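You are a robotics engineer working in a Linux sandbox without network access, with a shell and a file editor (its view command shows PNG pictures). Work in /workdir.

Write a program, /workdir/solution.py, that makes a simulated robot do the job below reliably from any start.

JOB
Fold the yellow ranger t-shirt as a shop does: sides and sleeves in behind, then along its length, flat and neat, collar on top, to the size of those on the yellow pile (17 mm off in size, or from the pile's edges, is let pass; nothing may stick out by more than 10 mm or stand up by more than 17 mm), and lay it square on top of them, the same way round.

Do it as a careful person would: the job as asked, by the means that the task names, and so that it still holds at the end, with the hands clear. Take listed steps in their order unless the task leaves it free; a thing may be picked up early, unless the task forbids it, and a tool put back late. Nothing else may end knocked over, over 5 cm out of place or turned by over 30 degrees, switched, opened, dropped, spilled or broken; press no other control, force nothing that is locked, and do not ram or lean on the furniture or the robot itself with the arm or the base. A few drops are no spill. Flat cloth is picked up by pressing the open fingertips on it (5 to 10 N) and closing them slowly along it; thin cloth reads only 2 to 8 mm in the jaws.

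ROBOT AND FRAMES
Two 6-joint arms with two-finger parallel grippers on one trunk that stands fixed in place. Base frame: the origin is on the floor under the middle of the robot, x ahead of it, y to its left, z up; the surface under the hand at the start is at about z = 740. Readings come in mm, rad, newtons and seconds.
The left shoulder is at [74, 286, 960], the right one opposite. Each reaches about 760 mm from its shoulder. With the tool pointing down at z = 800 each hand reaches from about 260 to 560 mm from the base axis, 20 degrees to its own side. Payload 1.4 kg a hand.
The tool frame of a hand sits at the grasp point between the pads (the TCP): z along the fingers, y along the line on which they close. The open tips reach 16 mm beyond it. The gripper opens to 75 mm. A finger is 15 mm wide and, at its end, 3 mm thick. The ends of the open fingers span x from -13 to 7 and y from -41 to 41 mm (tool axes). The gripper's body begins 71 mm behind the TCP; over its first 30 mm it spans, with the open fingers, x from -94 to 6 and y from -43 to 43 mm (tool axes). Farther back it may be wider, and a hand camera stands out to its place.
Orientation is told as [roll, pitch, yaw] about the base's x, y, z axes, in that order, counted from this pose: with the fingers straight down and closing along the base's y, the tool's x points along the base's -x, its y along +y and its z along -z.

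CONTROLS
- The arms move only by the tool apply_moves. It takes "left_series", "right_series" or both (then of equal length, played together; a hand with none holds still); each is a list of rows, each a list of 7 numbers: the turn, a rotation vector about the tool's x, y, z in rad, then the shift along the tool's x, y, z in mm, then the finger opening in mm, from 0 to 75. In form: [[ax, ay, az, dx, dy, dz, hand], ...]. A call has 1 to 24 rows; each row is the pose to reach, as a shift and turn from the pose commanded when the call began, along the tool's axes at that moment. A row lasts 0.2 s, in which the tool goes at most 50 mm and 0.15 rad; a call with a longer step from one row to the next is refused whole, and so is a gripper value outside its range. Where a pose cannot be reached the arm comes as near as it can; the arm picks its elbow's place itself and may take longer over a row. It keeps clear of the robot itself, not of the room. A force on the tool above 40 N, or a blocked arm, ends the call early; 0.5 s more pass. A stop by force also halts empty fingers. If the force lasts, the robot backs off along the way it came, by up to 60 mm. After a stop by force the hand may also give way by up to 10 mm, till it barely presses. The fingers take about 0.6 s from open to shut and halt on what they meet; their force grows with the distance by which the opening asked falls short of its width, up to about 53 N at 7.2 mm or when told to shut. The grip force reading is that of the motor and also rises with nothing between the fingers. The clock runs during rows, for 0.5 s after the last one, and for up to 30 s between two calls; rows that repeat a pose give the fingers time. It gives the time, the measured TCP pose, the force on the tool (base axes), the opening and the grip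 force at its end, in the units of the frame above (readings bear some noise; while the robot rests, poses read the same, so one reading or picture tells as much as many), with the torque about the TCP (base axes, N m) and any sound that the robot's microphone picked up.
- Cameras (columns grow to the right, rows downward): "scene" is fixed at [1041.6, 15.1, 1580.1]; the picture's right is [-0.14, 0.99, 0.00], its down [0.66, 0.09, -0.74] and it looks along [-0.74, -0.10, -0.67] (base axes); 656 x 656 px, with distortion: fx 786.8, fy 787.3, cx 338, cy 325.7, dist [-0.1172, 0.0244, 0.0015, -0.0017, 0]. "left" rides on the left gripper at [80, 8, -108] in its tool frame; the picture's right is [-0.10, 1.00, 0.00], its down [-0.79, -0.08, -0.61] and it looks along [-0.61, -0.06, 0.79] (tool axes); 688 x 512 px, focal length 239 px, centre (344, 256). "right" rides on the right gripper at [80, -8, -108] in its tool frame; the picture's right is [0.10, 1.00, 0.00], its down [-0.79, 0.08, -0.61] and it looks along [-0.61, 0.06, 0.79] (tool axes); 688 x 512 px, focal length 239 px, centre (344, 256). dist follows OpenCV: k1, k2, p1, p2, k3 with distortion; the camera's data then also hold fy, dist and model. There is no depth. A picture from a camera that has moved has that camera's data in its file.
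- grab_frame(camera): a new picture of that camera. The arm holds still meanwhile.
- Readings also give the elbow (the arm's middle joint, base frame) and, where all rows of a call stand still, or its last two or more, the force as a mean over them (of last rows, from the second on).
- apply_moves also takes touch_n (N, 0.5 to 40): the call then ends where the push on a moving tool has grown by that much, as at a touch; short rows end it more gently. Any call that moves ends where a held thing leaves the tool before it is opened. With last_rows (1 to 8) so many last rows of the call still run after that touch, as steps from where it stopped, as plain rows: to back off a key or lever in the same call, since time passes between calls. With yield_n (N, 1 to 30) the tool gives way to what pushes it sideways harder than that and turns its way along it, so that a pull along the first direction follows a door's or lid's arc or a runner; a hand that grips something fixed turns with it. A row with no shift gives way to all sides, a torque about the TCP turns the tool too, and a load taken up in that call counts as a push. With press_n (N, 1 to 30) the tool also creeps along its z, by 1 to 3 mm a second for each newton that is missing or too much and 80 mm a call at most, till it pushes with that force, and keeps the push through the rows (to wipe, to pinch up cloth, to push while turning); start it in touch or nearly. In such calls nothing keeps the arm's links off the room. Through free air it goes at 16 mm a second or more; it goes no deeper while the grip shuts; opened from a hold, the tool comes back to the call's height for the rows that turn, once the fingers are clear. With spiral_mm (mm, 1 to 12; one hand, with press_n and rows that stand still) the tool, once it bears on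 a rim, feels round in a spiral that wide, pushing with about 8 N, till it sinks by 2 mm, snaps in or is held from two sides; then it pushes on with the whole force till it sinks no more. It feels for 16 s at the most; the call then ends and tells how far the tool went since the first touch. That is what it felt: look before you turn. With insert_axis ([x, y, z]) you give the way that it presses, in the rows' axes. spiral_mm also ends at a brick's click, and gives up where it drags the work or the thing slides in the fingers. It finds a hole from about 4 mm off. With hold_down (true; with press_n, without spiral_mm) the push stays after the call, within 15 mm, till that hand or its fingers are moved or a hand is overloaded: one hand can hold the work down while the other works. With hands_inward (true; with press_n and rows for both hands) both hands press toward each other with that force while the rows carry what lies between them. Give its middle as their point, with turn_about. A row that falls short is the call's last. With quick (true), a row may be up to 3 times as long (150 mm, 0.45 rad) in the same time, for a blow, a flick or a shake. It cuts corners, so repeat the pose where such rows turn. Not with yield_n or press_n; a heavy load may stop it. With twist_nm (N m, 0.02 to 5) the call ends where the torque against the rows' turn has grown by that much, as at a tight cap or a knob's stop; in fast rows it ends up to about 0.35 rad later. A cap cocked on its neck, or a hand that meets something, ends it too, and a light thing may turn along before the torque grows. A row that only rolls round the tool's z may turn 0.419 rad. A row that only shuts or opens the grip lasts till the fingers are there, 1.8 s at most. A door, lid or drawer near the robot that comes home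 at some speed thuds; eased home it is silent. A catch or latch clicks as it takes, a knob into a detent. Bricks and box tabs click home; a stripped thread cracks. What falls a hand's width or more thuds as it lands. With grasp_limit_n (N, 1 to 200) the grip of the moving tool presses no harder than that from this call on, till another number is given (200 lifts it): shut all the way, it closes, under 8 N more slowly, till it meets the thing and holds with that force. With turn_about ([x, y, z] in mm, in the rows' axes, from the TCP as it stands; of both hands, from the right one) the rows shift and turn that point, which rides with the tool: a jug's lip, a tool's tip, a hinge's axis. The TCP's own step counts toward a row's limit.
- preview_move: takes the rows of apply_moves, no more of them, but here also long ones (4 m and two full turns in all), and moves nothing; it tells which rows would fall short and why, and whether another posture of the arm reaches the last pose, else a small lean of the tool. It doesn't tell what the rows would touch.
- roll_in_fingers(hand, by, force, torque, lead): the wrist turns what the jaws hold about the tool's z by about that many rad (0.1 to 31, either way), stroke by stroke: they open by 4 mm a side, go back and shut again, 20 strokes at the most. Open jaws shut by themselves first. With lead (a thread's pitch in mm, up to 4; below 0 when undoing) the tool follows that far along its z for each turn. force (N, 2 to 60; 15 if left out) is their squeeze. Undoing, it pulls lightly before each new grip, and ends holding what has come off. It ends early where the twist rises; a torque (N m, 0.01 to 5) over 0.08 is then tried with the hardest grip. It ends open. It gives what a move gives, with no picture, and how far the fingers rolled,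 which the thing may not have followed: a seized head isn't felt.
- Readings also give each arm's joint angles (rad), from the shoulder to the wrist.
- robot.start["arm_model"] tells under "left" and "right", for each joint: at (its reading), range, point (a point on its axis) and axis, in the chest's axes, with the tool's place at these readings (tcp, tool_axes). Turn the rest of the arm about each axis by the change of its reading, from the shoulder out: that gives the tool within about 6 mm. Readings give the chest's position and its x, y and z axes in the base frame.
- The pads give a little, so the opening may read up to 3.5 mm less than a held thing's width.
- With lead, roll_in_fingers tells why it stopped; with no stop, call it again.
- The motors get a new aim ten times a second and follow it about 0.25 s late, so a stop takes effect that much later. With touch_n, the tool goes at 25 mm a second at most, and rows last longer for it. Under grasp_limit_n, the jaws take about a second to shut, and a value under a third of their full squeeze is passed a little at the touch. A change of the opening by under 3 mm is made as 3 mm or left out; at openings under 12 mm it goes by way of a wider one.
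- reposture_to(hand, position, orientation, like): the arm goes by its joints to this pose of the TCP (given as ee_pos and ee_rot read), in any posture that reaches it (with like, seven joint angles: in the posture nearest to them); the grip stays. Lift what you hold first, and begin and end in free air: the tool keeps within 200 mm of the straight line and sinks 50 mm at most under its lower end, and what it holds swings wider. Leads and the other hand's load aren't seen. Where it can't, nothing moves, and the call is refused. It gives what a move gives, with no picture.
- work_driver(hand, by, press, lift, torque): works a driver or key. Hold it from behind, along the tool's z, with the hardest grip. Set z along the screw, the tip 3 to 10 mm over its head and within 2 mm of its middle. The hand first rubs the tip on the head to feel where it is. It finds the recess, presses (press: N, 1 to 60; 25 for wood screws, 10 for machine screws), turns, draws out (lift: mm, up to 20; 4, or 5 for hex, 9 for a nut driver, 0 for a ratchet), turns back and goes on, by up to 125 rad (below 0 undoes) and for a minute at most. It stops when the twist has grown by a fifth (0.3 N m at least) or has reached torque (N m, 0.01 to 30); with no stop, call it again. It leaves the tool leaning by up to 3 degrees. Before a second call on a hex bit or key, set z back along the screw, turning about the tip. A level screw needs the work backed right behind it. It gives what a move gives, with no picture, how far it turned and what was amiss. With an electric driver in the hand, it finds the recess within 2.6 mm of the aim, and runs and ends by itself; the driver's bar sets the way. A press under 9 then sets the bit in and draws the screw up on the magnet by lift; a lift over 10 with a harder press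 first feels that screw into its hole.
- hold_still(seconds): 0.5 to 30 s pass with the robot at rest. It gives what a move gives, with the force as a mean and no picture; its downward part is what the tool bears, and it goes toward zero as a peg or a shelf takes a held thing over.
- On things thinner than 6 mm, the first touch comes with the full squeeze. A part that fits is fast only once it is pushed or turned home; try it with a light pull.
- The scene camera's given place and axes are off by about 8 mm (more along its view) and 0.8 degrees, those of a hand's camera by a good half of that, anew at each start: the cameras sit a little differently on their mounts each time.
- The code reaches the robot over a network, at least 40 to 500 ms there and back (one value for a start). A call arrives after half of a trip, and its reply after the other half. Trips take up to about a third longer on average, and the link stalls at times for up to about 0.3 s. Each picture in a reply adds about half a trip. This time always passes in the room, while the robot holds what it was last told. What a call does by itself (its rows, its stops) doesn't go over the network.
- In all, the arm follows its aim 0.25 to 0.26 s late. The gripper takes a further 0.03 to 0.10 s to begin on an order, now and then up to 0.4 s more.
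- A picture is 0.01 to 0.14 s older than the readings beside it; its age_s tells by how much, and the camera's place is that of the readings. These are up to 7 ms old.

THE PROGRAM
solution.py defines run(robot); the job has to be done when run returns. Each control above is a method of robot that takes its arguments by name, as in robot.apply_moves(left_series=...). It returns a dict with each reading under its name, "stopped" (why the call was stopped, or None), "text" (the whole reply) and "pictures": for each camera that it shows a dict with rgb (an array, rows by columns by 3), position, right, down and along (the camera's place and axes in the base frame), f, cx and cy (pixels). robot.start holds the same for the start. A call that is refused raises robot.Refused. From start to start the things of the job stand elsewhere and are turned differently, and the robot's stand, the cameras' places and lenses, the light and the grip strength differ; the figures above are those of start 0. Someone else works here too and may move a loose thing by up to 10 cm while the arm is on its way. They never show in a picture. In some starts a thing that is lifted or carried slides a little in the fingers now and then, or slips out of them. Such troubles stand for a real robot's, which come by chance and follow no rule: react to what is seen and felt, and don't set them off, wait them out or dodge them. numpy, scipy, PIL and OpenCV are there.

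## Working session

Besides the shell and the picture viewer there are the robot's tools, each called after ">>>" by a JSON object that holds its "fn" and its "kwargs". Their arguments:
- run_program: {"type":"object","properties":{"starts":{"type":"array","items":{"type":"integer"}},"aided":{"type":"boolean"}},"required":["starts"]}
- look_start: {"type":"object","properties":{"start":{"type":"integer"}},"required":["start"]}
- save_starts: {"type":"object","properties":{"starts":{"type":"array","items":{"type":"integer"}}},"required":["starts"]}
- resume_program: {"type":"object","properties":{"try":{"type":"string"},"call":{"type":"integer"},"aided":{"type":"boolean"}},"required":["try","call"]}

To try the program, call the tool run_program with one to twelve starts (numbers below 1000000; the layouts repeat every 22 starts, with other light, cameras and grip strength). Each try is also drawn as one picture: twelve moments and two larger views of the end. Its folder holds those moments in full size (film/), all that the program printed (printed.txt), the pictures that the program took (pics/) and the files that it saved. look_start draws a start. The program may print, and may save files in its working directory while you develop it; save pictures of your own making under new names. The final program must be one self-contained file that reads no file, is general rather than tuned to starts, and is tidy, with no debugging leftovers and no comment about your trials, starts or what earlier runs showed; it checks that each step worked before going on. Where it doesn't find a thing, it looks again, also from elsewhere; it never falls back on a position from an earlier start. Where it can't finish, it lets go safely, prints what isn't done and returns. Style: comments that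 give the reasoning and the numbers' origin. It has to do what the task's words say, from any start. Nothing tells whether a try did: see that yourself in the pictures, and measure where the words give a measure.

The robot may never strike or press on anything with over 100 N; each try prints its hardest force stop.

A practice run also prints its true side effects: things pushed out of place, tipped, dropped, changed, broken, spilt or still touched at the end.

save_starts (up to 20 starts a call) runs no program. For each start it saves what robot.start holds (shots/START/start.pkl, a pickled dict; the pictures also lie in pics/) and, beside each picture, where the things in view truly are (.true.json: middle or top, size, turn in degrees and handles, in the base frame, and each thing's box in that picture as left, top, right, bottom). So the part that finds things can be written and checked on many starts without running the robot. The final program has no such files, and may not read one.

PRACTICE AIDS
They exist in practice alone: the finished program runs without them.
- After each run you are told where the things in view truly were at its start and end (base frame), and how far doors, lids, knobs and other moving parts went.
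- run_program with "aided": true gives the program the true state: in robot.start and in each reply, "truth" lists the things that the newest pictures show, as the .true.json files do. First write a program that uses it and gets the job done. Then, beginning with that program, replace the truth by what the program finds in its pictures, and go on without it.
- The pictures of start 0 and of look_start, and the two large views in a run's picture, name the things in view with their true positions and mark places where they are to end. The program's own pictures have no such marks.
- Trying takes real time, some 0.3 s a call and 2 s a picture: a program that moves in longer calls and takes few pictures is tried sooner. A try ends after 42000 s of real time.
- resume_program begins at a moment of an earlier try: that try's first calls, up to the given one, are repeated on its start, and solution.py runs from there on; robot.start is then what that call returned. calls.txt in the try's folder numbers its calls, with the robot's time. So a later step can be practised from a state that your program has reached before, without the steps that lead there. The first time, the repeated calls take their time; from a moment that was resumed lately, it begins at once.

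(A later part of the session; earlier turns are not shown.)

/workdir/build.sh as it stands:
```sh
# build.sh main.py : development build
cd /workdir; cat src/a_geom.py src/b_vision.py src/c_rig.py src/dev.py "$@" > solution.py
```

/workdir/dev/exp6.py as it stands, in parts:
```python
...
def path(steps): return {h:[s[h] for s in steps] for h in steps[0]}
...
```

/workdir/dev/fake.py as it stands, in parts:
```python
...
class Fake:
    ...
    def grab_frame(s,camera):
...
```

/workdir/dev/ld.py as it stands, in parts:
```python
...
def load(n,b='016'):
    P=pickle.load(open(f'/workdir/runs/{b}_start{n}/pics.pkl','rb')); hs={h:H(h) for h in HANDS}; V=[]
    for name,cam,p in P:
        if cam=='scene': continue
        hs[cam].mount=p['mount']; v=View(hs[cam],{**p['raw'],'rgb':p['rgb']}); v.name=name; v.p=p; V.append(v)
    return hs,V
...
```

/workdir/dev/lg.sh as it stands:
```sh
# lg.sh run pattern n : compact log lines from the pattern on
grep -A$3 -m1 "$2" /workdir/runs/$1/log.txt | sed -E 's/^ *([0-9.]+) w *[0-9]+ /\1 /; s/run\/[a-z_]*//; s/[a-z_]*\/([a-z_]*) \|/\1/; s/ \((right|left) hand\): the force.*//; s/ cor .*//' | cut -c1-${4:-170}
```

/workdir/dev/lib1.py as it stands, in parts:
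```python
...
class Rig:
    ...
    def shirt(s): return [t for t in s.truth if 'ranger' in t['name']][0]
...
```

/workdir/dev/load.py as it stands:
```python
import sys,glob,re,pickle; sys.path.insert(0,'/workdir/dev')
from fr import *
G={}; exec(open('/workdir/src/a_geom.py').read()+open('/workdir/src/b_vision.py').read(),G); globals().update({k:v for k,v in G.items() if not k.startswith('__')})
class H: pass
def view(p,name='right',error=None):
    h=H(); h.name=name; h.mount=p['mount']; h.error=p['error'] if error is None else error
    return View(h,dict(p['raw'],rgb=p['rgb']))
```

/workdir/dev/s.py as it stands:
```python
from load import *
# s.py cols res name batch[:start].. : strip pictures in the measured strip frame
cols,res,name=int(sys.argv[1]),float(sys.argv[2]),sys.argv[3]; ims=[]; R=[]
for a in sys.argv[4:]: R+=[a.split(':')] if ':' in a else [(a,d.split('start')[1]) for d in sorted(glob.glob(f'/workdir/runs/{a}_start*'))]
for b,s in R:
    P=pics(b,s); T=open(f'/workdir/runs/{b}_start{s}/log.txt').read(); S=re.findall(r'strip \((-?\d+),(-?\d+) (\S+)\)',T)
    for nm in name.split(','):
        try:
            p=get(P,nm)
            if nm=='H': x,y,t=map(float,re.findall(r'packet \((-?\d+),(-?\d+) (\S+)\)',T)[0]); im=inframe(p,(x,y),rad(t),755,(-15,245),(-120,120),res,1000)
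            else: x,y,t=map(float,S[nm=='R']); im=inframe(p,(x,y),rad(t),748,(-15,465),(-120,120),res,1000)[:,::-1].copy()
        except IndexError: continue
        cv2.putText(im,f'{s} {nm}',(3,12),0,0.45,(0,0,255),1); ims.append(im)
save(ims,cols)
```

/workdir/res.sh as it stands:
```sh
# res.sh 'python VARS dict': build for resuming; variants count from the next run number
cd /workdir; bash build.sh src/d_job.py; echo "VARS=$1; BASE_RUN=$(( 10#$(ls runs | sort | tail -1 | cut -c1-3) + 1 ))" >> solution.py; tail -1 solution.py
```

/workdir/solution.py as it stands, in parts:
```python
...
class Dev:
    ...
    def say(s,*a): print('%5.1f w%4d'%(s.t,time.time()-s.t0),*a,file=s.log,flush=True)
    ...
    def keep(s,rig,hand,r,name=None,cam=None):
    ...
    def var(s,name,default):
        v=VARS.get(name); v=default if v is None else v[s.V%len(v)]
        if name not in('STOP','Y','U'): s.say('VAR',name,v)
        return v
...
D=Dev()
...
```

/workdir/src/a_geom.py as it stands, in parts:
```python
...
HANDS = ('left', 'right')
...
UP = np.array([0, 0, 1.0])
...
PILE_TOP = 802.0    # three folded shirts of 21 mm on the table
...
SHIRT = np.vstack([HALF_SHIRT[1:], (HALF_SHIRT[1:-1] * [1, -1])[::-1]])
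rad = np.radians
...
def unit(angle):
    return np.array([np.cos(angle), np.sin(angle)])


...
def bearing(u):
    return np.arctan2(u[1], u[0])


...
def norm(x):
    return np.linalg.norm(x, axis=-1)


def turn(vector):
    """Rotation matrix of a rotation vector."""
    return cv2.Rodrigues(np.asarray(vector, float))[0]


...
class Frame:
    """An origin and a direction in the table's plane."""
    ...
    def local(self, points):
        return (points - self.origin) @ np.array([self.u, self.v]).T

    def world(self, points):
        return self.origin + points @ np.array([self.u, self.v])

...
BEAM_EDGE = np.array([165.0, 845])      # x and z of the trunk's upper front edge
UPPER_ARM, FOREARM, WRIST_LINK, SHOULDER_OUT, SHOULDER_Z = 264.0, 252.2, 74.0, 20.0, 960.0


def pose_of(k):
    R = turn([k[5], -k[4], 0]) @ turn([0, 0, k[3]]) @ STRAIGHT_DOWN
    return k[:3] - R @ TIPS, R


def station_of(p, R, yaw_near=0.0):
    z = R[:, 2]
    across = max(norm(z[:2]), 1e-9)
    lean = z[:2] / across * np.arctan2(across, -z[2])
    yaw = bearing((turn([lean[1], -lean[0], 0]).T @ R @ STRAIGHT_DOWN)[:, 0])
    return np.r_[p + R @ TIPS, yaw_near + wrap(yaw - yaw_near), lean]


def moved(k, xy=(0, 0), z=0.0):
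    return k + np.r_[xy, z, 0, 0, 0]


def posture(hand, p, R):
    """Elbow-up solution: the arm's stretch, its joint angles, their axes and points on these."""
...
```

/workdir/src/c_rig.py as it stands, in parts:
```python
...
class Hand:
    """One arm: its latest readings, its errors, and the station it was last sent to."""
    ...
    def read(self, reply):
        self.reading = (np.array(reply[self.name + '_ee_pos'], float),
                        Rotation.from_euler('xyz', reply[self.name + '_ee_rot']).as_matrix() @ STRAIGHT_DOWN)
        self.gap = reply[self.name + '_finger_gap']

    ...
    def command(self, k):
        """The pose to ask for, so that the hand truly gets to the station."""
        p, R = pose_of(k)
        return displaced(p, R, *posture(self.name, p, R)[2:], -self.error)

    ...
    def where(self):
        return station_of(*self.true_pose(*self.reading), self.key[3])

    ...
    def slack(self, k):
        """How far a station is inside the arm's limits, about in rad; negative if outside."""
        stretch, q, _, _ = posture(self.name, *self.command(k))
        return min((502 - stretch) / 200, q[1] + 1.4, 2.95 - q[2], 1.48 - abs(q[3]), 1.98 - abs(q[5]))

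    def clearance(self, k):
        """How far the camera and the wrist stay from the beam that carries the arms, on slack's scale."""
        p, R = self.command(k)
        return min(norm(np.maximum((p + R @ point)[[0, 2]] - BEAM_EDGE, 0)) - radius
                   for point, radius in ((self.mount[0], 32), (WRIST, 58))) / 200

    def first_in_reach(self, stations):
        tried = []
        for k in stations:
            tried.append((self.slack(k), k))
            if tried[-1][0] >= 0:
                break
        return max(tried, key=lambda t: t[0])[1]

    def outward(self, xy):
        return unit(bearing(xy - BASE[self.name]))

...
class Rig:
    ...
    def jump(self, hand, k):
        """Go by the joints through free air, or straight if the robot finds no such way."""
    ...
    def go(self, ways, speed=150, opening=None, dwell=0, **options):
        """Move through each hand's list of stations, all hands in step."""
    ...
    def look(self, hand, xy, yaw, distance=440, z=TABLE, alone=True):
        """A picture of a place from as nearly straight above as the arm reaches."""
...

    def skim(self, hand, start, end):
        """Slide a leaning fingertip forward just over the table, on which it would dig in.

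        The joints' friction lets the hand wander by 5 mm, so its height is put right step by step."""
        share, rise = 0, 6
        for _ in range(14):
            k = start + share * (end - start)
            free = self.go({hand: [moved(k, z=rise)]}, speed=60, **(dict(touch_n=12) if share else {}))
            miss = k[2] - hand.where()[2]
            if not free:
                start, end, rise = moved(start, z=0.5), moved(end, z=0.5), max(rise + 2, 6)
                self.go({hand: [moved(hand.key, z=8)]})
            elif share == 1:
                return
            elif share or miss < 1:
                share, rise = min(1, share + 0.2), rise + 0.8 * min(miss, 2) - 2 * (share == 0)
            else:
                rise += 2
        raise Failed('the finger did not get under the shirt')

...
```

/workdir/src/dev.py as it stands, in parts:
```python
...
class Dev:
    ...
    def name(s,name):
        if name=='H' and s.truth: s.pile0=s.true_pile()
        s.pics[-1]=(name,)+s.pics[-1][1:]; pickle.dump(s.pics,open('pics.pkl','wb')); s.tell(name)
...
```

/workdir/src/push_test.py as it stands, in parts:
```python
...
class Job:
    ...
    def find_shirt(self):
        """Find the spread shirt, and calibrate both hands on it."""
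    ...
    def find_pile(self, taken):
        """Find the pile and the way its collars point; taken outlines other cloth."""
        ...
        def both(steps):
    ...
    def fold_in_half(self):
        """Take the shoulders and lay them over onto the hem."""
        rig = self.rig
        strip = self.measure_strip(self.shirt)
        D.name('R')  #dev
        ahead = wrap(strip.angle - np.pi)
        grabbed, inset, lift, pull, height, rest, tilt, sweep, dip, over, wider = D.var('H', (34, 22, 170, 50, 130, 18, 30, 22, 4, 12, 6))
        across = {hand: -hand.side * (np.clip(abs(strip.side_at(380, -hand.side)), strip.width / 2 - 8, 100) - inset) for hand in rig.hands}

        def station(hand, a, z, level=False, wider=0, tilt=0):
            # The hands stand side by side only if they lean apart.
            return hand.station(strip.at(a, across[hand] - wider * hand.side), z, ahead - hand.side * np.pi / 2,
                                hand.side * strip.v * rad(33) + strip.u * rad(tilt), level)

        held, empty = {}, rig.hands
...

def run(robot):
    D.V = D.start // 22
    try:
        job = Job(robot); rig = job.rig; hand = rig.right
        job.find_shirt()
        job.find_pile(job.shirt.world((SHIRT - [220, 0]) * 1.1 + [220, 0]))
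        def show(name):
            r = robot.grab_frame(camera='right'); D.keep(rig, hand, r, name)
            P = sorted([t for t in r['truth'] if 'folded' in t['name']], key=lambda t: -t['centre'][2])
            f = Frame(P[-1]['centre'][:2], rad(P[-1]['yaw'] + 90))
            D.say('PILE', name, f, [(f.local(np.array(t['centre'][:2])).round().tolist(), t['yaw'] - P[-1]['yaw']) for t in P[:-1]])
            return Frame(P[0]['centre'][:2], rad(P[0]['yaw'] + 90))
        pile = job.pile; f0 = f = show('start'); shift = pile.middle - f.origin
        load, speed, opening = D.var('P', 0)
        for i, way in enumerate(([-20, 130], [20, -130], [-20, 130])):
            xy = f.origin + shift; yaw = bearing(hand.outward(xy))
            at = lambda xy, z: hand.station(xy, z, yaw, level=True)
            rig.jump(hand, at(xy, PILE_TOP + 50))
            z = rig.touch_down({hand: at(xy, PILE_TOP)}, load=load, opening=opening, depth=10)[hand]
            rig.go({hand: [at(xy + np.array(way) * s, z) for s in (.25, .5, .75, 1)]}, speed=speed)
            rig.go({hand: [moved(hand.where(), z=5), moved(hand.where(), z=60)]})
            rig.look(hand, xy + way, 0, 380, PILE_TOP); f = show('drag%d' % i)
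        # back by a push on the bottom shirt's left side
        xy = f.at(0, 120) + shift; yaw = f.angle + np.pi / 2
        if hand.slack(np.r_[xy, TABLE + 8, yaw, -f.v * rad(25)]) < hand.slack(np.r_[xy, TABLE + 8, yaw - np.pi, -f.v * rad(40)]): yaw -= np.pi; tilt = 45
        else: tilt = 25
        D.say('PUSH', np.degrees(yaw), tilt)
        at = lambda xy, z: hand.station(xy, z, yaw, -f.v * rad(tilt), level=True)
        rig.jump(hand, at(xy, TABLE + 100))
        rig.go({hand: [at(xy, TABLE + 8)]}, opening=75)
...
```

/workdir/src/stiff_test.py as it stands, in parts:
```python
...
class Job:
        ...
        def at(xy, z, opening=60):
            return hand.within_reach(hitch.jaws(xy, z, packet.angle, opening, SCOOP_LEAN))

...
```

```bash
cd /workdir; cat > dev/reach3.py <<'E'
import sys,pickle; sys.path.insert(0,'/workdir/dev')
G={}; exec(''.join(open('/workdir/src/%s.py'%f).read() for f in('a_geom','b_vision','c_rig')),G); globals().update({k:v for k,v in G.items() if not k.startswith('__')})
st=pickle.load(open('/workdir/shots/0/start.pkl','rb')); H={n:Hand(n,st) for n in HANDS}
def jaws(h,f,a,b,z,inward,roll,opening,lean):
    d=f.angle-h.side*inward; k=np.r_[f.at(a,b*h.side),z,d+h.side*(np.pi/2-roll),unit(d)*lean]; y=pose_of(k)[1][:,1]; k[:3]+=y*np.sign(y[2])*opening/2; return k
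def ease(h,ks): return min(min(h.slack(k),h.clearance(k)) for k in ks)
def lay(h,f,i,r,lean):
    return ease(h,[jaws(h,f,172,62,812,i,r,0,lean),jaws(h,f,172,62,812,i,r,35,lean),jaws(h,f,172-60/np.tan(i),122,820,i,r,35,lean),jaws(h,f,0,62,1000,i,r,0,lean),jaws(h,f,90,62,900,i,r,0,lean)])
def pick(h,f,i,r):
    L=rad(55); return ease(h,[jaws(h,f,172,62,740,i,r,60,L),jaws(h,f,172-56/np.tan(i),118,733,i,r,60,L),jaws(h,f,172-56/np.tan(i),118,800,i,r,60,L),jaws(h,f,30,62,950,i,r,0,L)])
for i,r in((90,0),(70,0),(55,0),(70,15),(90,20)):
    print('inward',i,'roll',r); i,r=rad(i),rad(r)
    for hd in(-32,-15,0,15,30):
        out=[]
        for x in(330,360,390,420,450):
            ok=[y for y in range(-500,-100,10) if all(lay(h,Frame(np.array([x,y])-111*unit(rad(hd)),rad(hd)),i,r,rad(55))>0 for h in H.values())]
            out.append('%d:%s'%(x,(ok[0],ok[-1]) if ok else '-'))
        print('  hd',hd,*out)
    print('  pick',[(x,[y for y in range(-100,260,40) if all(pick(h,Frame((x,y),0),i,r)>0 for h in H.values())]) for x in(280,310,340,370)])
E
python3 dev/reach3.py; grep -h "packet (" runs/028*/log.txt | cut -c12-
```

```text
inward 90 roll 0
  hd -32 330:- 360:- 390:- 420:- 450:-
  hd -15 330:(-190, -110) 360:(-180, -110) 390:- 420:- 450:-
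  hd 0 330:(-130, -110) 360:(-140, -110) 390:(-150, -110) 420:(-150, -110) 450:(-120, -110)
  hd 15 330:- 360:- 390:- 420:- 450:-
  hd 30 330:- 360:- 390:- 420:- 450:-
  pick [(280, [-100, -60, -20, 20, 60, 100, 140, 180]), (310, [-100, -60, -20, 20, 60, 100, 140, 180]), (340, [-100, -60, -20, 20, 60, 100]), (370, [-20, 20])]
inward 70 roll 0
  hd -32 330:(-210, -150) 360:(-160, -110) 390:- 420:- 450:-
  hd -15 330:(-210, -110) 360:(-260, -110) 390:(-260, -110) 420:(-210, -110) 450:(-160, -110)
  hd 0 330:(-170, -110) 360:(-200, -110) 390:(-220, -110) 420:(-240, -110) 450:(-250, -110)
  hd 15 330:(-130, -110) 360:(-140, -110) 390:(-150, -110) 420:(-150, -110) 450:(-150, -110)
  hd 30 330:- 360:- 390:- 420:- 450:-
  pick [(280, [-100, -60, -20, 20, 60, 100, 140, 180, 220]), (310, [-100, -60, -20, 20, 60, 100, 140, 180, 220]), (340, [-100, -60, -20, 20, 60, 100, 140, 180, 220]), (370, [-100, -60, -20, 20, 60, 100, 140, 180, 220])]
inward 55 roll 0
  hd -32 330:(-240, -220) 360:(-250, -200) 390:(-210, -160) 420:(-160, -110) 450:-
  hd -15 330:(-220, -110) 360:(-320, -110) 390:(-310, -110) 420:(-280, -110) 450:(-240, -110)
  hd 0 330:(-200, -110) 360:(-250, -110) 390:(-280, -110) 420:(-310, -110) 450:(-310, -110)
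  hd 15 330:(-120, -110) 360:(-190, -110) 390:(-210, -110) 420:(-220, -110) 450:(-230, -110)
  hd 30 330:- 360:- 390:- 420:- 450:-
  pick [(280, [-100, -60, -20, 20, 60, 100, 140, 180, 220]), (310, [-100, -60, -20, 20, 60, 100, 140, 180, 220]), (340, [-100, -60, -20, 20, 60, 100, 140, 180, 220]), (370, [-100, -60, -20, 20, 60, 100, 140, 180, 220])]
inward 70 roll 15
  hd -32 330:(-220, -130) 360:(-170, -110) 390:- 420:- 450:-
  hd -15 330:(-210, -110) 360:(-260, -110) 390:(-260, -110) 420:(-210, -110) 450:(-160, -110)
  hd 0 330:(-170, -110) 360:(-200, -110) 390:(-220, -110) 420:(-240, -110) 450:(-250, -110)
  hd 15 330:(-130, -110) 360:(-140, -110) 390:(-140, -110) 420:(-150, -110) 450:(-150, -110)
  hd 30 330:- 360:- 390:- 420:- 450:-
  pick [(280, [-100, -60, -20, 20, 60, 100, 140, 180, 220]), (310, [-100, -60, -20, 20, 60, 100, 140, 180, 220]), (340, [-100, -60, -20, 20, 60, 100, 140, 180, 220]), (370, [-100, -60, -20, 20, 60, 100, 140, 180, 220])]
inward 90 roll 20
  hd -32 330:- 360:- 390:- 420:- 450:-
  hd -15 330:(-180, -110) 360:(-190, -110) 390:(-120, -110) 420:- 450:-
  hd 0 330:(-130, -110) 360:(-140, -110) 390:(-150, -110) 420:(-150, -110) 450:(-140, -110)
  hd 15 330:- 360:- 390:- 420:- 450:-
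  hd 30 330:- 360:- 390:- 420:- 450:-
  pick [(280, [-100, -60, -20, 20, 60, 100, 140, 180]), (310, [-100, -60, -20, 20, 60, 100, 140, 180]), (340, [-100, -60, -20, 20, 60, 100, 140]), (370, [-60, -20, 20, 60])]
 packet (334,-24 0.6) 227 x 205
 packet (350,-39 2.6) 211 x 198
 packet (342,58 -7.5) 204 x 198
 packet (334,63 -6.5) 210 x 200
 packet (346,13 3.2) 217 x 193
 packet (348,-41 2.7) 211 x 188
 packet (339,-41 -1.2) 218 x 193
 packet (355,-44 2.0) 215 x 204
 packet (344,-44 3.3) 214 x 196
 packet (344,50 -9.0) 206 x 200
 packet (350,57 -0.0) 215 x 194
```

```bash
cd /workdir; cat > dev/reach4.py <<'E'
exec(open('/workdir/dev/reach3.py').read().split('for i,r in')[0])
def det(h,k):
    st,q,_,_=posture(h.name,*h.command(k)); v=[(502-st)/200,q[1]+1.4,2.95-q[2],1.48-abs(q[3]),1.98-abs(q[5]),h.clearance(k)]
    return '%s%5.2f(q5 %3d)'%('s2346c'[int(np.argmin(v))],min(v),np.degrees(q[4]))
L=rad(55)
for c,hd in(((380,-280),0),((380,-280),25),((380,-280),-30)):
  for i in (90,70,50):
    f=Frame(np.array(c)-111*unit(rad(hd)),rad(hd)); i=rad(i); r=0
    for h in H.values():
        print(c,hd,round(np.degrees(i)),h.name[0],*[det(h,k) for k in [jaws(h,f,172,62,812,i,r,0,L),jaws(h,f,172,62,812,i,r,35,L),jaws(h,f,172-60/np.tan(i),122,820,i,r,35,L),jaws(h,f,90,62,900,i,r,0,L),jaws(h,f,0,62,1000,i,r,0,L)]])
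E
python3 dev/reach4.py
```

```text
(380, -280) 0 90 l s 0.05(q5 -38) s 0.02(q5 -37) s 0.19(q5 -40) s 0.31(q5 -33) s 0.42(q5 -27)
(380, -280) 0 90 r 4-0.06(q5  48) 4-0.04(q5  48) 4-0.41(q5  45) 4-0.10(q5  45) 4-0.38(q5  40)
(380, -280) 0 70 l s 0.31(q5 -20) s 0.26(q5 -20) s 0.54(q5 -22) s 0.54(q5 -15) 6 0.50(q5  -7)
(380, -280) 0 70 r s 0.43(q5  54) s 0.45(q5  54) 4 0.25(q5  52) 4 0.29(q5  52) 4-0.19(q5  48)
(380, -280) 0 50 l 6 0.41(q5   0) s 0.40(q5   0) 6 0.41(q5   0) 6 0.33(q5   6) 6 0.22(q5  15)
(380, -280) 0 50 r c 0.59(q5  53) c 0.64(q5  53) c 0.42(q5  54) c 0.52(q5  54) 4 0.06(q5  53)
(380, -280) 25 90 l c 0.49(q5 -14) s 0.49(q5 -14) c 0.43(q5 -16) c 0.49(q5  -6) 6 0.38(q5   2)
(380, -280) 25 90 r 4-0.61(q5  39) 4-0.62(q5  39) 4-0.68(q5  36) 4-0.59(q5  34) 4-0.73(q5  28)
(380, -280) 25 70 l 6 0.33(q5   6) 6 0.33(q5   6) c 0.29(q5   7) 6 0.22(q5  14) 6 0.09(q5  24)
(380, -280) 25 70 r 4-0.16(q5  48) 4-0.14(q5  49) 4-0.54(q5  45) 4-0.25(q5  44) 4-0.56(q5  37)
(380, -280) 25 50 l 6 0.03(q5  27) 6 0.04(q5  27) 6-0.04(q5  31) 6-0.11(q5  35) 6-0.29(q5  42)
(380, -280) 25 50 r s 0.35(q5  54) s 0.36(q5  54) 4 0.15(q5  51) 4 0.16(q5  51) 4-0.33(q5  45)
(380, -280) -30 90 l s-0.71(q5 -53) s-0.72(q5 -53) s-0.72(q5 -54) s-0.36(q5 -53) s-0.08(q5 -52)
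(380, -280) -30 90 r c 0.43(q5  54) c 0.48(q5  54) c 0.36(q5  53) c 0.47(q5  54) 4 0.08(q5  53)
(380, -280) -30 70 l s-0.32(q5 -44) s-0.35(q5 -43) s-0.21(q5 -46) s 0.03(q5 -43) s 0.29(q5 -41)
(380, -280) -30 70 r c 0.38(q5  52) c 0.44(q5  52) c 0.25(q5  54) c 0.46(q5  53) 4 0.31(q5  54)
(380, -280) -30 50 l s-0.02(q5 -28) s-0.06(q5 -28) s 0.24(q5 -32) s 0.33(q5 -27) s 0.56(q5 -24)
(380, -280) -30 50 r 3 0.37(q5  42) 3 0.39(q5  41) c 0.19(q5  50) 3 0.19(q5  44) 3 0.42(q5  48)
```

```bash
cd /workdir; python3 - <<'E'
s=open('src/a_geom.py').read()
s=s.replace("""

def pose_of(k):""","""# Motor torque over the joints' give when pressing on the table, in N mm a rad.
STIFFNESS = np.array([80e3, 80e3, 80e3, 10e3, 10e3, 10e3])


def pose_of(k):""",1).replace("SHOULDER_Z = 264.0, 252.2, 74.0, 20.0, 960.0# Motor","SHOULDER_Z = 264.0, 252.2, 74.0, 20.0, 960.0\n# Motor")
open('src/a_geom.py','w').write(s)
s=open('src/c_rig.py').read()
s=s.replace('''    def first_in_reach(self''','''    def pressing(self, k, force):
        """The station to ask for, so that the soft arm stands at k while it pushes with a force."""
        p, R = pose_of(k)
        axes, points = posture(self.name, p, R)[2:]
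        gives = np.cross(axes, k[:3] - points) @ force / STIFFNESS
        for axis, point, give in zip(axes[::-1], points[::-1], gives[::-1]):
            p, R = point + turn(give * axis) @ (p - point), turn(give * axis) @ R
        return station_of(p, R, k[3])

    def first_in_reach(self''',1)
s=s.replace('''    def skim(self''','''    def slide(self, hand, xy, z, way, swing, yaw, weight, drag):
        """Press both open tips on a thing's top, at xy and z, and slide it by way and swing.

        weight and drag are the forces down and along the way; the soft arm is asked for both."""
        lean = max((hand.station(place, z - 45, yaw, level=True)[4:] for place in (xy, xy + way)), key=norm)
        start = np.r_[xy, z, yaw, lean]
        end = np.r_[xy + way, z, yaw + swing, Frame((0, 0), swing).world(lean)]
        down = -weight * UP
        self.jump(hand, moved(start, z=50))
        self.go({hand: [moved(start, z=8), start, hand.pressing(start, down)]}, opening=75, speed=80)
        landed = hand.where() - start
        start, end = start + landed, end + landed
        pull = down + np.r_[drag * way / norm(way), 0]
        self.go({hand: [hand.pressing(start + s * (end - start), pull) for s in np.linspace(0, 1, 6)]}, speed=80)
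        miss = (end - hand.where())[:2]
        D.say('SLIDE landed', landed[:3].round(), 'miss', miss.round(), np.degrees(end - hand.where())[3:].round())  #dev
        if norm(miss) > 5:
            self.go({hand: [moved(hand.key, miss)]}, speed=60)
        # The pull is let off first, or it would drag the top layer on as the weight goes.
        k = hand.where()
        D.say('SLIDE miss', (end - k)[:2].round())  #dev
        self.go({hand: [hand.pressing(k, down), k, moved(k, z=60)]}, speed=100)

    def skim(self''',1)
open('src/c_rig.py','w').write(s)
s=open('src/d_job.py').read()
s=s.replace("(34, 22, 170, 50, 130, 18, 30, 22, 4, 12, 6)","(32, 16, 170, 85, 130, 18, 10, 22, 4, 12, 20)")
open('src/d_job.py','w').write(s)
s=s[:s.index('def run(robot):')]+'''
def run(robot):
    D.V = D.start // 22
    try:
        job = Job(robot); rig = job.rig; hand = rig.right
        job.find_shirt()
        job.find_pile(job.shirt.world((SHIRT - [220, 0]) * 1.1 + [220, 0]))
        def show(name):
            r = robot.grab_frame(camera='right'); D.keep(rig, hand, r, name)
            P = sorted([t for t in r['truth'] if 'folded' in t['name']], key=lambda t: -t['centre'][2])
            f = Frame(P[-1]['centre'][:2], rad(P[-1]['yaw'] + 90))
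            D.say('PILE', name, f, [(f.local(np.array(t['centre'][:2])).round().tolist(), t['yaw'] - P[-1]['yaw']) for t in P[:-1]])
            return Frame(P[0]['centre'][:2], rad(P[0]['yaw'] + 90))
        pile = job.pile; f0 = f = show('start'); shift = pile.middle - f.origin
        weight, drag = D.var('P', 0)
        for i, (way, swing) in enumerate((([-20, 120], 0), ([20, -120], 0), ([-20, 100], 20), ([20, -100], -20), ([0, 20], -8))):
            xy = f.origin + shift; way = np.array(way, float)
            rig.slide(hand, xy, PILE_TOP - 3, way, rad(swing), bearing(hand.outward(xy + way / 2)), weight, drag)
            rig.look(hand, xy + way, 0, 380, PILE_TOP); f = show('drag%d' % i)
    except Exception as e:
        D.say(traceback.format_exc()); print('EXC', str(e)[:80])
'''
open('src/push_test.py','w').write(s)
E
grep -n -B2 -A3 STIFFNESS src/a_geom.py; bash build.sh src/push_test.py; echo "VARS={'P':[(12,7),(18,10)]}" >> solution.py; python3 -c "print([22*v+l for v in (200,201) for l in (0,15,20)])"
```

```text
100-UPPER_ARM, FOREARM, WRIST_LINK, SHOULDER_OUT, SHOULDER_Z = 264.0, 252.2, 74.0, 20.0, 960.0
101-# Motor torque over the joints' give when pressing on the table, in N mm a rad.
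102:STIFFNESS = np.array([80e3, 80e3, 80e3, 10e3, 10e3, 10e3])
103-
104-
105-def pose_of(k):
[4400, 4415, 4420, 4422, 4437, 4442]
```

>>> {"fn": "run_program", "kwargs": {"starts": [4400,4415,4420,4422,4437,4442], "aided": true}}

```text
start 4400: the program ran to its end; ended at 87 s after 62 calls; force stops 0; side effects: none; picture: runs/031_start4400/film.png
truly, at the start (base frame, mm): yellow ranger t-shirt middle [431.0, -85.0, 742.0], its own corners (two of the hem, then the upper outer ends) [[186.0, 62.0, 742.0], [214.0, -270.0, 742.0], [566.0, -327.0, 743.0], [524.0, 176.0, 743.0]], the middle of its top edge [633.0, -68.0, 742.0], 100% lying open; folded yellow t-shirt middle [354.0, -588.0, 792.0], turned -120.0 degrees; folded yellow t-shirt middle [359.0, -590.0, 771.0], turned -119.0 degrees; folded yellow t-shirt middle [356.0, -583.0, 750.0], turned -122.0 degrees
truly, at the end (base frame, mm): yellow ranger t-shirt middle [431.0, -85.0, 742.0], its own corners (two of the hem, then the upper outer ends) [[186.0, 62.0, 742.0], [214.0, -270.0, 742.0], [566.0, -327.0, 743.0], [524.0, 176.0, 743.0]], the middle of its top edge [633.0, -68.0, 742.0], 100% lying open; folded yellow t-shirt middle [360.0, -589.0, 792.0], turned -125.0 degrees; folded yellow t-shirt middle [365.0, -592.0, 771.0], turned -123.0 degrees; folded yellow t-shirt middle [363.0, -584.0, 750.0], turned -126.0 degrees

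start 4415: the program ran to its end; ended at 77 s after 64 calls; force stops 0; side effects: ranger pile was pushed out of place; ranger pile was pushed out of place; picture: runs/031_start4415/film.png
truly, at the start (base frame, mm): yellow ranger t-shirt middle [418.0, -136.0, 742.0], its own corners (two of the hem, then the upper outer ends) [[179.0, 20.0, 742.0], [194.0, -313.0, 742.0], [544.0, -383.0, 743.0], [521.0, 122.0, 743.0]], the middle of its top edge [621.0, -127.0, 742.0], 100% lying open; folded yellow t-shirt middle [389.0, -618.0, 792.0], turned -71.0 degrees; folded yellow t-shirt middle [400.0, -617.0, 771.0], turned -70.0 degrees; folded yellow t-shirt middle [393.0, -612.0, 750.0], turned -72.0 degrees
truly, at the end (base frame, mm): yellow ranger t-shirt middle [418.0, -136.0, 742.0], its own corners (two of the hem, then the upper outer ends) [[179.0, 20.0, 742.0], [194.0, -313.0, 742.0], [544.0, -383.0, 743.0], [521.0, 122.0, 743.0]], the middle of its top edge [621.0, -127.0, 742.0], 100% lying open; folded yellow t-shirt middle [469.0, -845.0, 769.0], turned -88.0 degrees; folded yellow t-shirt middle [464.0, -840.0, 723.0], turned -90.0 degrees; folded yellow t-shirt middle [343.0, -504.0, 750.0], turned -58.0 degrees

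start 4420: the program ran to its end; ended at 109 s after 80 calls; force stops 2, the hardest at 40 N; side effects: ranger pile was pushed out of place; picture: runs/031_start4420/film.png
truly, at the start (base frame, mm): yellow ranger t-shirt middle [492.0, -115.0, 742.0], its own corners (two of the hem, then the upper outer ends) [[210.0, -67.0, 742.0], [356.0, -366.0, 742.0], [705.0, -292.0, 743.0], [485.0, 162.0, 743.0]], the middle of its top edge [674.0, -27.0, 742.0], 100% lying open; folded yellow t-shirt middle [494.0, -552.0, 792.0], turned -103.0 degrees; folded yellow t-shirt middle [503.0, -563.0, 771.0], turned -102.0 degrees; folded yellow t-shirt middle [498.0, -554.0, 750.0], turned -105.0 degrees
truly, at the end (base frame, mm): yellow ranger t-shirt middle [492.0, -115.0, 742.0], its own corners (two of the hem, then the upper outer ends) [[210.0, -67.0, 742.0], [356.0, -366.0, 742.0], [705.0, -292.0, 743.0], [485.0, 162.0, 743.0]], the middle of its top edge [674.0, -27.0, 742.0], 100% lying open; folded yellow t-shirt middle [555.0, -678.0, 792.0], turned -118.0 degrees; folded yellow t-shirt middle [554.0, -673.0, 771.0], turned -110.0 degrees; folded yellow t-shirt middle [549.0, -663.0, 750.0], turned -112.0 degrees

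start 4422: the program ran to its end; ended at 75 s after 63 calls; force stops 0; side effects: none; picture: runs/031_start4422/film.png
truly, at the start (base frame, mm): yellow ranger t-shirt middle [431.0, -84.0, 742.0], its own corners (two of the hem, then the upper outer ends) [[186.0, 62.0, 742.0], [214.0, -270.0, 742.0], [567.0, -326.0, 743.0], [524.0, 176.0, 743.0]], the middle of its top edge [633.0, -68.0, 742.0], 100% lying open; folded yellow t-shirt middle [354.0, -588.0, 792.0], turned -120.0 degrees; folded yellow t-shirt middle [360.0, -590.0, 771.0], turned -119.0 degrees; folded yellow t-shirt middle [357.0, -583.0, 750.0], turned -122.0 degrees
truly, at the end (base frame, mm): yellow ranger t-shirt middle [431.0, -84.0, 742.0], its own corners (two of the hem, then the upper outer ends) [[186.0, 62.0, 742.0], [214.0, -270.0, 742.0], [567.0, -326.0, 743.0], [524.0, 176.0, 743.0]], the middle of its top edge [633.0, -68.0, 742.0], 100% lying open; folded yellow t-shirt middle [371.0, -590.0, 792.0], turned -131.0 degrees; folded yellow t-shirt middle [373.0, -595.0, 771.0], turned -129.0 degrees; folded yellow t-shirt middle [368.0, -590.0, 750.0], turned -130.0 degrees

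start 4437: the program ran to its end; ended at 78 s after 64 calls; force stops 2, the hardest at 40 N; side effects: none; picture: runs/031_start4437/film.png
truly, at the start (base frame, mm): yellow ranger t-shirt middle [418.0, -136.0, 742.0], its own corners (two of the hem, then the upper outer ends) [[179.0, 20.0, 742.0], [194.0, -313.0, 742.0], [544.0, -383.0, 743.0], [521.0, 121.0, 743.0]], the middle of its top edge [621.0, -127.0, 742.0], 100% lying open; folded yellow t-shirt middle [389.0, -618.0, 792.0], turned -71.0 degrees; folded yellow t-shirt middle [400.0, -617.0, 771.0], turned -70.0 degrees; folded yellow t-shirt middle [393.0, -612.0, 750.0], turned -72.0 degrees
truly, at the end (base frame, mm): yellow ranger t-shirt middle [418.0, -136.0, 742.0], its own corners (two of the hem, then the upper outer ends) [[179.0, 20.0, 742.0], [194.0, -313.0, 742.0], [544.0, -383.0, 743.0], [521.0, 121.0, 743.0]], the middle of its top edge [621.0, -127.0, 742.0], 100% lying open; folded yellow t-shirt middle [376.0, -579.0, 792.0], turned -86.0 degrees; folded yellow t-shirt middle [392.0, -587.0, 771.0], turned -83.0 degrees; folded yellow t-shirt middle [386.0, -585.0, 750.0], turned -86.0 degrees

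start 4442: the program ran to its end; ended at 86 s after 81 calls; force stops 0; side effects: none; picture: runs/031_start4442/film.png
truly, at the start (base frame, mm): yellow ranger t-shirt middle [492.0, -115.0, 742.0], its own corners (two of the hem, then the upper outer ends) [[210.0, -67.0, 742.0], [356.0, -366.0, 742.0], [705.0, -292.0, 743.0], [485.0, 162.0, 743.0]], the middle of its top edge [674.0, -27.0, 742.0], 100% lying open; folded yellow t-shirt middle [494.0, -552.0, 792.0], turned -103.0 degrees; folded yellow t-shirt middle [503.0, -563.0, 771.0], turned -102.0 degrees; folded yellow t-shirt middle [498.0, -554.0, 750.0], turned -105.0 degrees
truly, at the end (base frame, mm): yellow ranger t-shirt middle [492.0, -115.0, 742.0], its own corners (two of the hem, then the upper outer ends) [[210.0, -67.0, 742.0], [361.0, -364.0, 742.0], [705.0, -292.0, 742.0], [485.0, 162.0, 743.0]], the middle of its top edge [674.0, -27.0, 742.0], 100% lying open; folded yellow t-shirt middle [523.0, -534.0, 792.0], turned -113.0 degrees; folded yellow t-shirt middle [529.0, -541.0, 771.0], turned -110.0 degrees; folded yellow t-shirt middle [523.0, -537.0, 750.0], turned -111.0 degrees
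```

```bash
cd /workdir; for s in 4400 4415 4420 4422 4437 4442; do echo == $s; grep -h "PILE\|SLIDE\|VAR\|stopped\|PATH\|Error\|REFUSED" runs/031_start$s/log.txt | cut -c12-150; done
```

```text
== 4400
 PILE start (356,-583 -32.0) [([1.0, -5.0], 2.0), ([6.0, -4.0], 3.0)]
 VAR P (12, 7)
 SLIDE landed [-1. -3. -8.] miss [ 6. -2.] [-0.  1. -1.]
 SLIDE miss [ 5. -5.]
 PILE drag0 (330,-465 -32.0) [([-0.0, -5.0], 1.0), ([7.0, -5.0], 2.0)]
 SLIDE landed [ 2. -3. -6.] miss [-8. 12.] [-0. -2.  3.]
 SLIDE miss [-8. 12.]
 PILE drag1 (362,-593 -32.0) [([0.0, -6.0], 1.0), ([6.0, -4.0], 2.0)]
 SLIDE landed [-1. -4. -8.] miss [ 3. -3.] [ 1.  1. -1.]
 SLIDE miss [ 3. -3.]
 PILE drag2 (340,-500 -15.0) [([-5.0, -0.0], 2.0), ([7.0, -7.0], 3.0)]
 SLIDE landed [ 2. -4. -7.] miss [-6. 13.] [-0. -1.  4.]
 SLIDE miss [-7. 17.]
 PILE drag3 (368,-603 -30.0) [([-0.0, -7.0], 2.0), ([7.0, -5.0], 3.0)]
 SLIDE landed [ 0. -4. -8.] miss [ 4. -6.] [-1.  1. -1.]
 SLIDE miss [ 4. -8.]
 PILE drag4 (363,-584 -36.0) [([1.0, -6.0], 1.0), ([6.0, -5.0], 3.0)]
== 4415
 PILE start (393,-612 18.0) [([-6.0, -4.0], 1.0), ([5.0, -7.0], 2.0)]
 VAR P (12, 7)
 SLIDE landed [-1. -4. -7.] miss [ 17. -28.] [-1.  4. -5.]
 SLIDE miss [ 20. -29.]
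 PILE drag0 (393,-612 18.0) [([1.0, 149.0], 2.0), ([5.0, -6.0], 2.0)]
 SLIDE landed [ -1.  -0. -14.] miss [-7. 31.] [ 1. -1.  7.]
 SLIDE miss [-10.  29.]
 PILE drag1 (435,-749 27.0) [([5.0, 152.0], 1.0), ([5.0, -5.0], 2.0)]
 SLIDE landed [ -2.  -1. -17.] miss [ 30. -41.] [  1.   6. -10.]
 SLIDE miss [-0. -9.]
 PILE drag2 (435,-749 27.0) [([6.0, -1.0], 2.0), ([29.0, 260.0], 5.0)]
 SLIDE landed [-17.  11. -19.] miss [-12.  13.] [-1. -3.  3.]
 SLIDE miss [-3.  3.]
 PILE drag3 (465,-847 8.0) [([5.0, -6.0], 1.0), ([-73.0, 357.0], 24.0)]
 REFUSED jump right [ 4.6407e+02 -8.5670e+02  8.4900e+02 -9.3000e-01  4.5000e-01 -6.1000e-01] -0.09364595250853938 it found no way there; n
 PATH slack r -0.09 s [ 464. -857.  849.] [-54.  26. -35.]
 PATH slack r -0.06 s [ 465. -853.  855.] [-51.  26. -36.]
 PATH slack r -0.04 s [ 418. -781.  689.] [-53.  14. -17.]
 SLIDE landed [ -8.   8. -18.] miss [ 2. -7.] [-2. -0. -2.]
 SLIDE miss [-1. -3.]
 PILE drag4 (464,-840 0.0) [([5.0, -5.0], 2.0), ([-121.0, 336.0], 32.0)]
== 4420
 PILE start (498,-554 -15.0) [([-4.0, 1.0], 2.0), ([7.0, -7.0], 3.0)]
 VAR P (12, 7)
 PATH slack r -0.05 s [ 485. -561.  833.] [-26.   2.  -1.]
 run/slide | r 533,-594,860 e 48,-33,57 F -5,3,2 g 74.9 stopped in row 3 (right hand): the force on the tool passed its limit  
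 PATH slack r -0.06 s [ 527. -583.  850.] [-25.  11.  -7.]
 SLIDE landed [ 48. -33.  61.] miss [ 70. -72.] [ -1.  18. -15.]
 PATH slack r -0.13 s [ 541. -489.  814.] [-24.   2.   2.]
 SLIDE miss [-49.  12.]
 PATH slack r -0.16 s [ 562. -486.  885.] [-25.  10.   0.]
 run/slide | r 530,-477,779 e -32,10,-88 F -11,6,3 g 74.9 stopped in row 8 (right hand): the force on the tool passed its limit  ['right ha
 PILE drag0 (503,-560 -16.0) [([9.0, -6.0], -6.0), ([7.0, -7.0], 2.0)]
 SLIDE landed [-8. -1. -7.] miss [-9. 13.] [ 1. -2.  3.]
 SLIDE miss [-7. 11.]
 PILE drag1 (534,-682 -17.0) [([10.0, -8.0], -5.0), ([8.0, -7.0], 3.0)]
 PATH slack r -0.04 s [ 532. -701.  834.] [-37.  24. -18.]
 SLIDE landed [-10.   1.  -6.] miss [ 2. -2.] [0. 1. 0.]
 SLIDE miss [ 2. -2.]
 PILE drag2 (516,-580 3.0) [([6.0, -11.0], -6.0), ([7.0, -3.0], 2.0)]
 run/slide | r 552,-711,815 e 56,1,77 F -5,3,-1 g 74.9 stopped in row 10 (right hand): the arm was blocked (hand on something 
 SLIDE landed [-6.  1. -7.] miss [-24.  12.] [-1. -5.  4.]
 SLIDE miss [1. 2.]
 PILE drag3 (550,-686 -15.0) [([8.0, -7.0], -6.0), ([7.0, -7.0], 2.0)]
 PATH slack r -0.06 s [ 547. -704.  834.] [-39.  25. -20.]
 SLIDE landed [-19.   9.  -7.] miss [ 3. -9.] [-2.  1. -2.]
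 SLIDE miss [ 0. -7.]
 PATH slack r -0.05 s [ 528. -669.  850.] [-46.  16. -19.]
 PILE drag4 (549,-663 -22.0) [([11.0, -12.0], -6.0), ([8.0, -7.0], 2.0)]
== 4422
 PILE start (357,-583 -32.0) [([0.0, -6.0], 2.0), ([6.0, -4.0], 3.0)]
 VAR P (18, 10)
 SLIDE landed [ -2.  -5. -13.] miss [ 8. -6.] [-1.  2. -2.]
 SLIDE miss [ 6. -6.]
 PILE drag0 (329,-463 -32.0) [([-0.0, -5.0], 2.0), ([6.0, -4.0], 3.0)]
 SLIDE landed [  1.  -4. -11.] miss [-10.  13.] [-0. -3.  3.]
 SLIDE miss [-12.  16.]
 PILE drag1 (363,-592 -32.0) [([1.0, -6.0], 1.0), ([7.0, -5.0], 2.0)]
 SLIDE landed [ -0.  -3. -13.] miss [ 6. -7.] [ 1.  1. -1.]
 SLIDE miss [ 5. -6.]
 PILE drag2 (339,-496 -13.0) [([-4.0, 1.0], 1.0), ([7.0, -8.0], 2.0)]
 SLIDE landed [  0.  -3. -11.] miss [-13.  25.] [-0. -3.  6.]
 SLIDE miss [-13.  26.]
 PILE drag3 (373,-612 -33.0) [([2.0, 0.0], -2.0), ([7.0, -1.0], 1.0)]
 SLIDE landed [  0.  -4. -13.] miss [  6. -11.] [-1.  2. -2.]
 SLIDE miss [  5. -10.]
 PILE drag4 (368,-590 -40.0) [([2.0, 2.0], -1.0), ([7.0, -1.0], 1.0)]
== 4437
 PILE start (393,-612 18.0) [([-6.0, -4.0], 1.0), ([5.0, -7.0], 2.0)]
 VAR P (18, 10)
 SLIDE landed [ 0. -5. -6.] miss [10. -9.] [-0.  2. -2.]
 SLIDE miss [ 9. -9.]
 PILE drag0 (366,-500 17.0) [([-4.0, 7.0], 2.0), ([6.0, -6.0], 3.0)]
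 SLIDE landed [ 1. -5. -7.] miss [-11.  16.] [-0. -3.  4.]
 SLIDE miss [-12.  19.]
 PILE drag1 (400,-629 16.0) [([-4.0, 4.0], 2.0), ([6.0, -8.0], 3.0)]
 SLIDE landed [-0. -3. -6.] miss [ 6. -8.] [ 1.  2. -2.]
 SLIDE miss [ 5. -7.]
 PILE drag2 (373,-530 35.0) [([-0.0, 10.0], 2.0), ([7.0, -5.0], 3.0)]
 run/slide | r 357,-532,802 e 8,-8,42 F 0,0,0 g 74.9 stopped in row 6 (right hand): the force on the tool passed its limit  
 SLIDE landed [-1. -2.  3.] miss [-18.  36.] [ 0. -4.  8.]
 SLIDE miss [-18.  36.]
 PILE drag3 (415,-647 14.0) [([-6.0, 1.0], 2.0), ([5.0, -8.0], 3.0)]
 REFUSED jump right [ 3.9991e+02 -6.5448e+02  8.4900e+02 -7.9000e-01  0.0000e+00  0.0000e+00] -0.0910873329110774 it found no way there; no
 PATH slack r -0.05 s [ 414. -669.  842.] [-44.   4.  -5.]
 SLIDE landed [-23.  23.  -6.] miss [ 32. -56.] [ -0.   7. -10.]
 PATH slack r -0.19 s [ 397. -602.  746.] [-54.  -9.  18.]
 run/slide | r 354,-561,801 e -37,32,54 F 5,-5,3 g 74.9 stopped in row 5 (right hand): the force on the tool passed its limit  ['right hand
 SLIDE miss [ 22. -51.]
 PATH slack r -0.17 4 [ 354. -561.  861.] [-55. -12.  17.]
 PILE drag4 (386,-585 4.0) [([-10.0, 7.0], 0.0), ([6.0, -2.0], 3.0)]
== 4442
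 PILE start (498,-554 -15.0) [([-4.0, 1.0], 2.0), ([7.0, -7.0], 3.0)]
 VAR P (18, 10)
 SLIDE landed [ -6.  -1. -10.] miss [ 5. -6.] [-1.  2. -1.]
 SLIDE miss [ 5. -6.]
 PILE drag0 (476,-438 -15.0) [([-4.0, 1.0], 2.0), ([7.0, -6.0], 3.0)]
 SLIDE landed [  1.  -3. -10.] miss [-13.  12.] [ 0. -4.  2.]
 SLIDE miss [-11.  11.]
 PILE drag1 (508,-560 -15.0) [([-4.0, -0.0], 1.0), ([7.0, -7.0], 3.0)]
 PATH slack r -0.05 s [ 497. -565.  834.] [-27.   4.  -2.]
 SLIDE landed [-13.   6.  -9.] miss [ 4. -4.] [0. 2. 0.]
 SLIDE miss [ 3. -3.]
 PILE drag2 (494,-447 4.0) [([-6.0, -7.0], 2.0), ([7.0, -3.0], 3.0)]
 SLIDE landed [ -1.  -3. -10.] miss [-21.  20.] [-1. -4.  5.]
 SLIDE miss [-10.  14.]
 PILE drag3 (527,-566 -15.0) [([-3.0, 7.0], -1.0), ([7.0, -2.0], 1.0)]
 SLIDE landed [-11.   4. -10.] miss [  5. -14.] [-2.  2. -2.]
 SLIDE miss [  3. -12.]
 PATH slack r -0.07 s [ 505. -529.  848.] [-35.   1.  -2.]
 PILE drag4 (523,-537 -21.0) [([-1.0, 3.0], -2.0), ([7.0, -2.0], 1.0)]
```

```bash
cd /workdir; bash dev/lg.sh 031_start4415 "PILE start" 32 150; echo; bash dev/lg.sh 031_start4420 "PILE start" 32 150
```

```text
20.2 PILE start (393,-612 18.0) [([-6.0, -4.0], 1.0), ([5.0, -7.0], 2.0)]
20.2 VAR P (12, 7)
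21.8 jump r 378,-621,842 e -4,2,-7 F -3,3,-2 g 75.0  
23.6  | r 381,-627,792 e 4,-10,30 F 5,-4,13 g 74.9  
26.4  | r 345,-479,783 e 10,-21,12 F 1,0,12 g 74.9  
26.4 SLIDE landed [-1. -4. -7.] miss [ 17. -28.] [-1.  4. -5.]
27.7  | r 341,-477,784 e -10,9,13 F -5,6,6 g 74.9  
27.7 SLIDE miss [ 20. -29.]
29.5  | r 336,-475,836 e -5,3,-8 F -2,3,-4 g 75.0  
30.7  | r 346,-444,1045 e 1,1,0 F -6,1,-5 g 75.0  
30.7 PILE drag0 (393,-612 18.0) [([1.0, 149.0], 2.0), ([5.0, -6.0], 2.0)]
32.1 jump r 343,-477,850 e 2,-2,1 F 3,-2,1 g 75.0  
33.8  | r 340,-475,785 e 4,-2,7 F 0,0,4 g 75.0  
36.7  | r 368,-626,778 e -4,13,18 F -7,10,8 g 74.9  
36.7 SLIDE landed [ -1.  -0. -14.] miss [-7. 31.] [ 1. -1.  7.]
37.9  | r 370,-624,777 e 6,-16,17 F 2,-4,8 g 74.9  
37.9 SLIDE miss [-10.  29.]
39.9  | r 366,-620,827 e -4,3,-10 F 0,0,-2 g 75.0  
41.0  | r 356,-524,1049 e 2,1,8 F 0,0,1 g 75.0  
41.0 PILE drag1 (435,-749 27.0) [([5.0, 152.0], 1.0), ([5.0, -5.0], 2.0)]
42.5 jump r 358,-613,843 e -5,3,-6 F -3,3,-1 g 75.0  
44.3  | r 361,-617,782 e 3,-7,18 F -4,4,3 g 75.0  
47.0  | r 312,-475,760 e -3,-10,-1 F 2,-4,1 g 75.0  
47.0 SLIDE landed [ -2.  -1. -17.] miss [ 30. -41.] [  1.   6. -10.]
48.6  | r 341,-507,764 e -2,0,3 F -5,5,1 g 75.0  
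48.6 SLIDE miss [-0. -9.]
50.4  | r 339,-506,815 e -3,1,-9 F 0,1,-4 g 75.0  
51.6  | r 337,-459,1047 e 1,1,2 F -5,2,-5 g 75.0  
51.6 PILE drag2 (435,-749 27.0) [([6.0, -1.0], 2.0), ([29.0, 260.0], 5.0)]
53.2 jump r 432,-758,855 e -2,-6,6 F -1,2,1 g 75.0  
55.9  | r 417,-741,780 e 33,-50,63 F -2,2,12 g 75.0  
58.4  | r 449,-854,796 e 42,-26,82 F -8,14,14 g 75.0  
58.4 SLIDE landed [-17.  11. -19.] miss [-12.  13.] [-1. -3.  3.]

42.6 PILE start (498,-554 -15.0) [([-4.0, 1.0], 2.0), ([7.0, -7.0], 3.0)]
42.6 VAR P (12, 7)
45.0 jump r 511,-580,856 e 26,-19,7 F -4,3,0 g 74.9  
45.0 PATH slack r -0.05 s [ 485. -561.  833.] [-26.   2.  -1.]
46.5  | r 533,-594,860 e 48,-33,57 F -5,3,2 g 74.9 stopped in row 3
46.5 PATH slack r -0.06 s [ 527. -583.  850.] [-25.  11.  -7.]
49.9  | r 444,-403,809 e -28,15,-6 F 8,-2,0 g 74.9  
49.9 SLIDE landed [ 48. -33.  61.] miss [ 70. -72.] [ -1.  18. -15.]
49.9 PATH slack r -0.13 s [ 541. -489.  814.] [-24.   2.   2.]
52.6  | r 562,-486,825 e 21,3,11 F -8,4,7 g 74.9  ['right hand out of reach, approached as far as the arm can: row 9 (row 9: joint 4 at its end (1 is 
52.6 SLIDE miss [-49.  12.]
52.6 PATH slack r -0.16 s [ 562. -486.  885.] [-25.  10.   0.]
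56.4  | r 530,-477,779 e -32,10,-88 F -11,6,3 g 74.9 stopped in row 8
58.0  | r 432,-401,1050 e 5,0,4 F 4,-1,5 g 74.9  
58.0 PILE drag0 (503,-560 -16.0) [([9.0, -6.0], -6.0), ([7.0, -7.0], 2.0)]
60.1 jump r 500,-582,845 e -1,-4,-4 F 7,-5,0 g 74.9  
62.6  | r 493,-579,792 e 39,-31,47 F 0,0,10 g 74.9  
65.6  | r 521,-711,798 e 42,5,56 F -8,12,10 g 74.9  
65.6 SLIDE landed [-8. -1. -7.] miss [-9. 13.] [ 1. -2.  3.]
66.8  | r 519,-710,796 e 48,-6,55 F 8,-3,12 g 74.9  
66.8 SLIDE miss [-7. 11.]
69.5  | r 523,-707,857 e 4,3,1 F -10,9,-4 g 74.9  
70.8  | r 472,-594,1035 e 5,1,11 F 2,-1,2 g 74.9  
70.8 PILE drag1 (534,-682 -17.0) [([10.0, -8.0], -5.0), ([8.0, -7.0], 3.0)]
73.0 jump r 531,-702,846 e -1,-1,-3 F -4,4,-1 g 74.9  
73.0 PATH slack r -0.04 s [ 532. -701.  834.] [-37.  24. -18.]
75.6  | r 521,-700,793 e 33,-36,68 F -3,3,12 g 74.9  
78.3  | r 500,-599,790 e 62,-80,59 F 4,-6,13 g 74.9  
78.3 SLIDE landed [-10.   1.  -6.] miss [ 2. -2.] [0. 1. 0.]
78.3 SLIDE miss [ 2. -2.]
81.1  | r 498,-597,835 e -1,2,-15 F -5,4,-3 g 74.9  
82.4  | r 463,-522,1033 e 1,1,-1 F -10,5,-8 g 74.9  
82.4 PILE drag2 (516,-580 3.0) [([6.0, -11.0], -6.0), ([7.0, -3.0], 2.0)]
```

```bash
cd /workdir; python3 - <<'E'
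s=open('src/c_rig.py').read()
s=s.replace("lean = max((hand.station(place, z - 45, yaw, level=True)[4:] for place in (xy, xy + way)), key=norm)",
"lean = max((hand.station(place + 25 * hand.outward(place), z + 50, yaw, level=True)[4:] for place in (xy, xy + way)), key=norm)")
open('src/c_rig.py','w').write(s)
s=open('src/push_test.py').read()
a=s.index("        weight, drag = D.var('P', 0)"); b=s.index("    except Exception as e:",a)
s=s[:a]+'''        for i, weight in enumerate((24, 24, 17, 17, 12, 12, 8, 8, 5, 5)):
            xy = f.origin + shift; way = np.array([-8, 45.0]) * (-1)**i
            rig.slide(hand, xy, PILE_TOP - 3, way, 0, bearing(hand.outward(xy + way / 2)), weight, 0.35 * weight + 1.5)
            rig.look(hand, xy + way, 0, 380, PILE_TOP); f = show('N%d' % weight)
'''+s[b:]
open('src/push_test.py','w').write(s)
E
bash build.sh src/push_test.py; python3 -c "print([22*v+l for v in (202,203) for l in (0,15,9)])"
```

```text
[4444, 4459, 4453, 4466, 4481, 4475]
```

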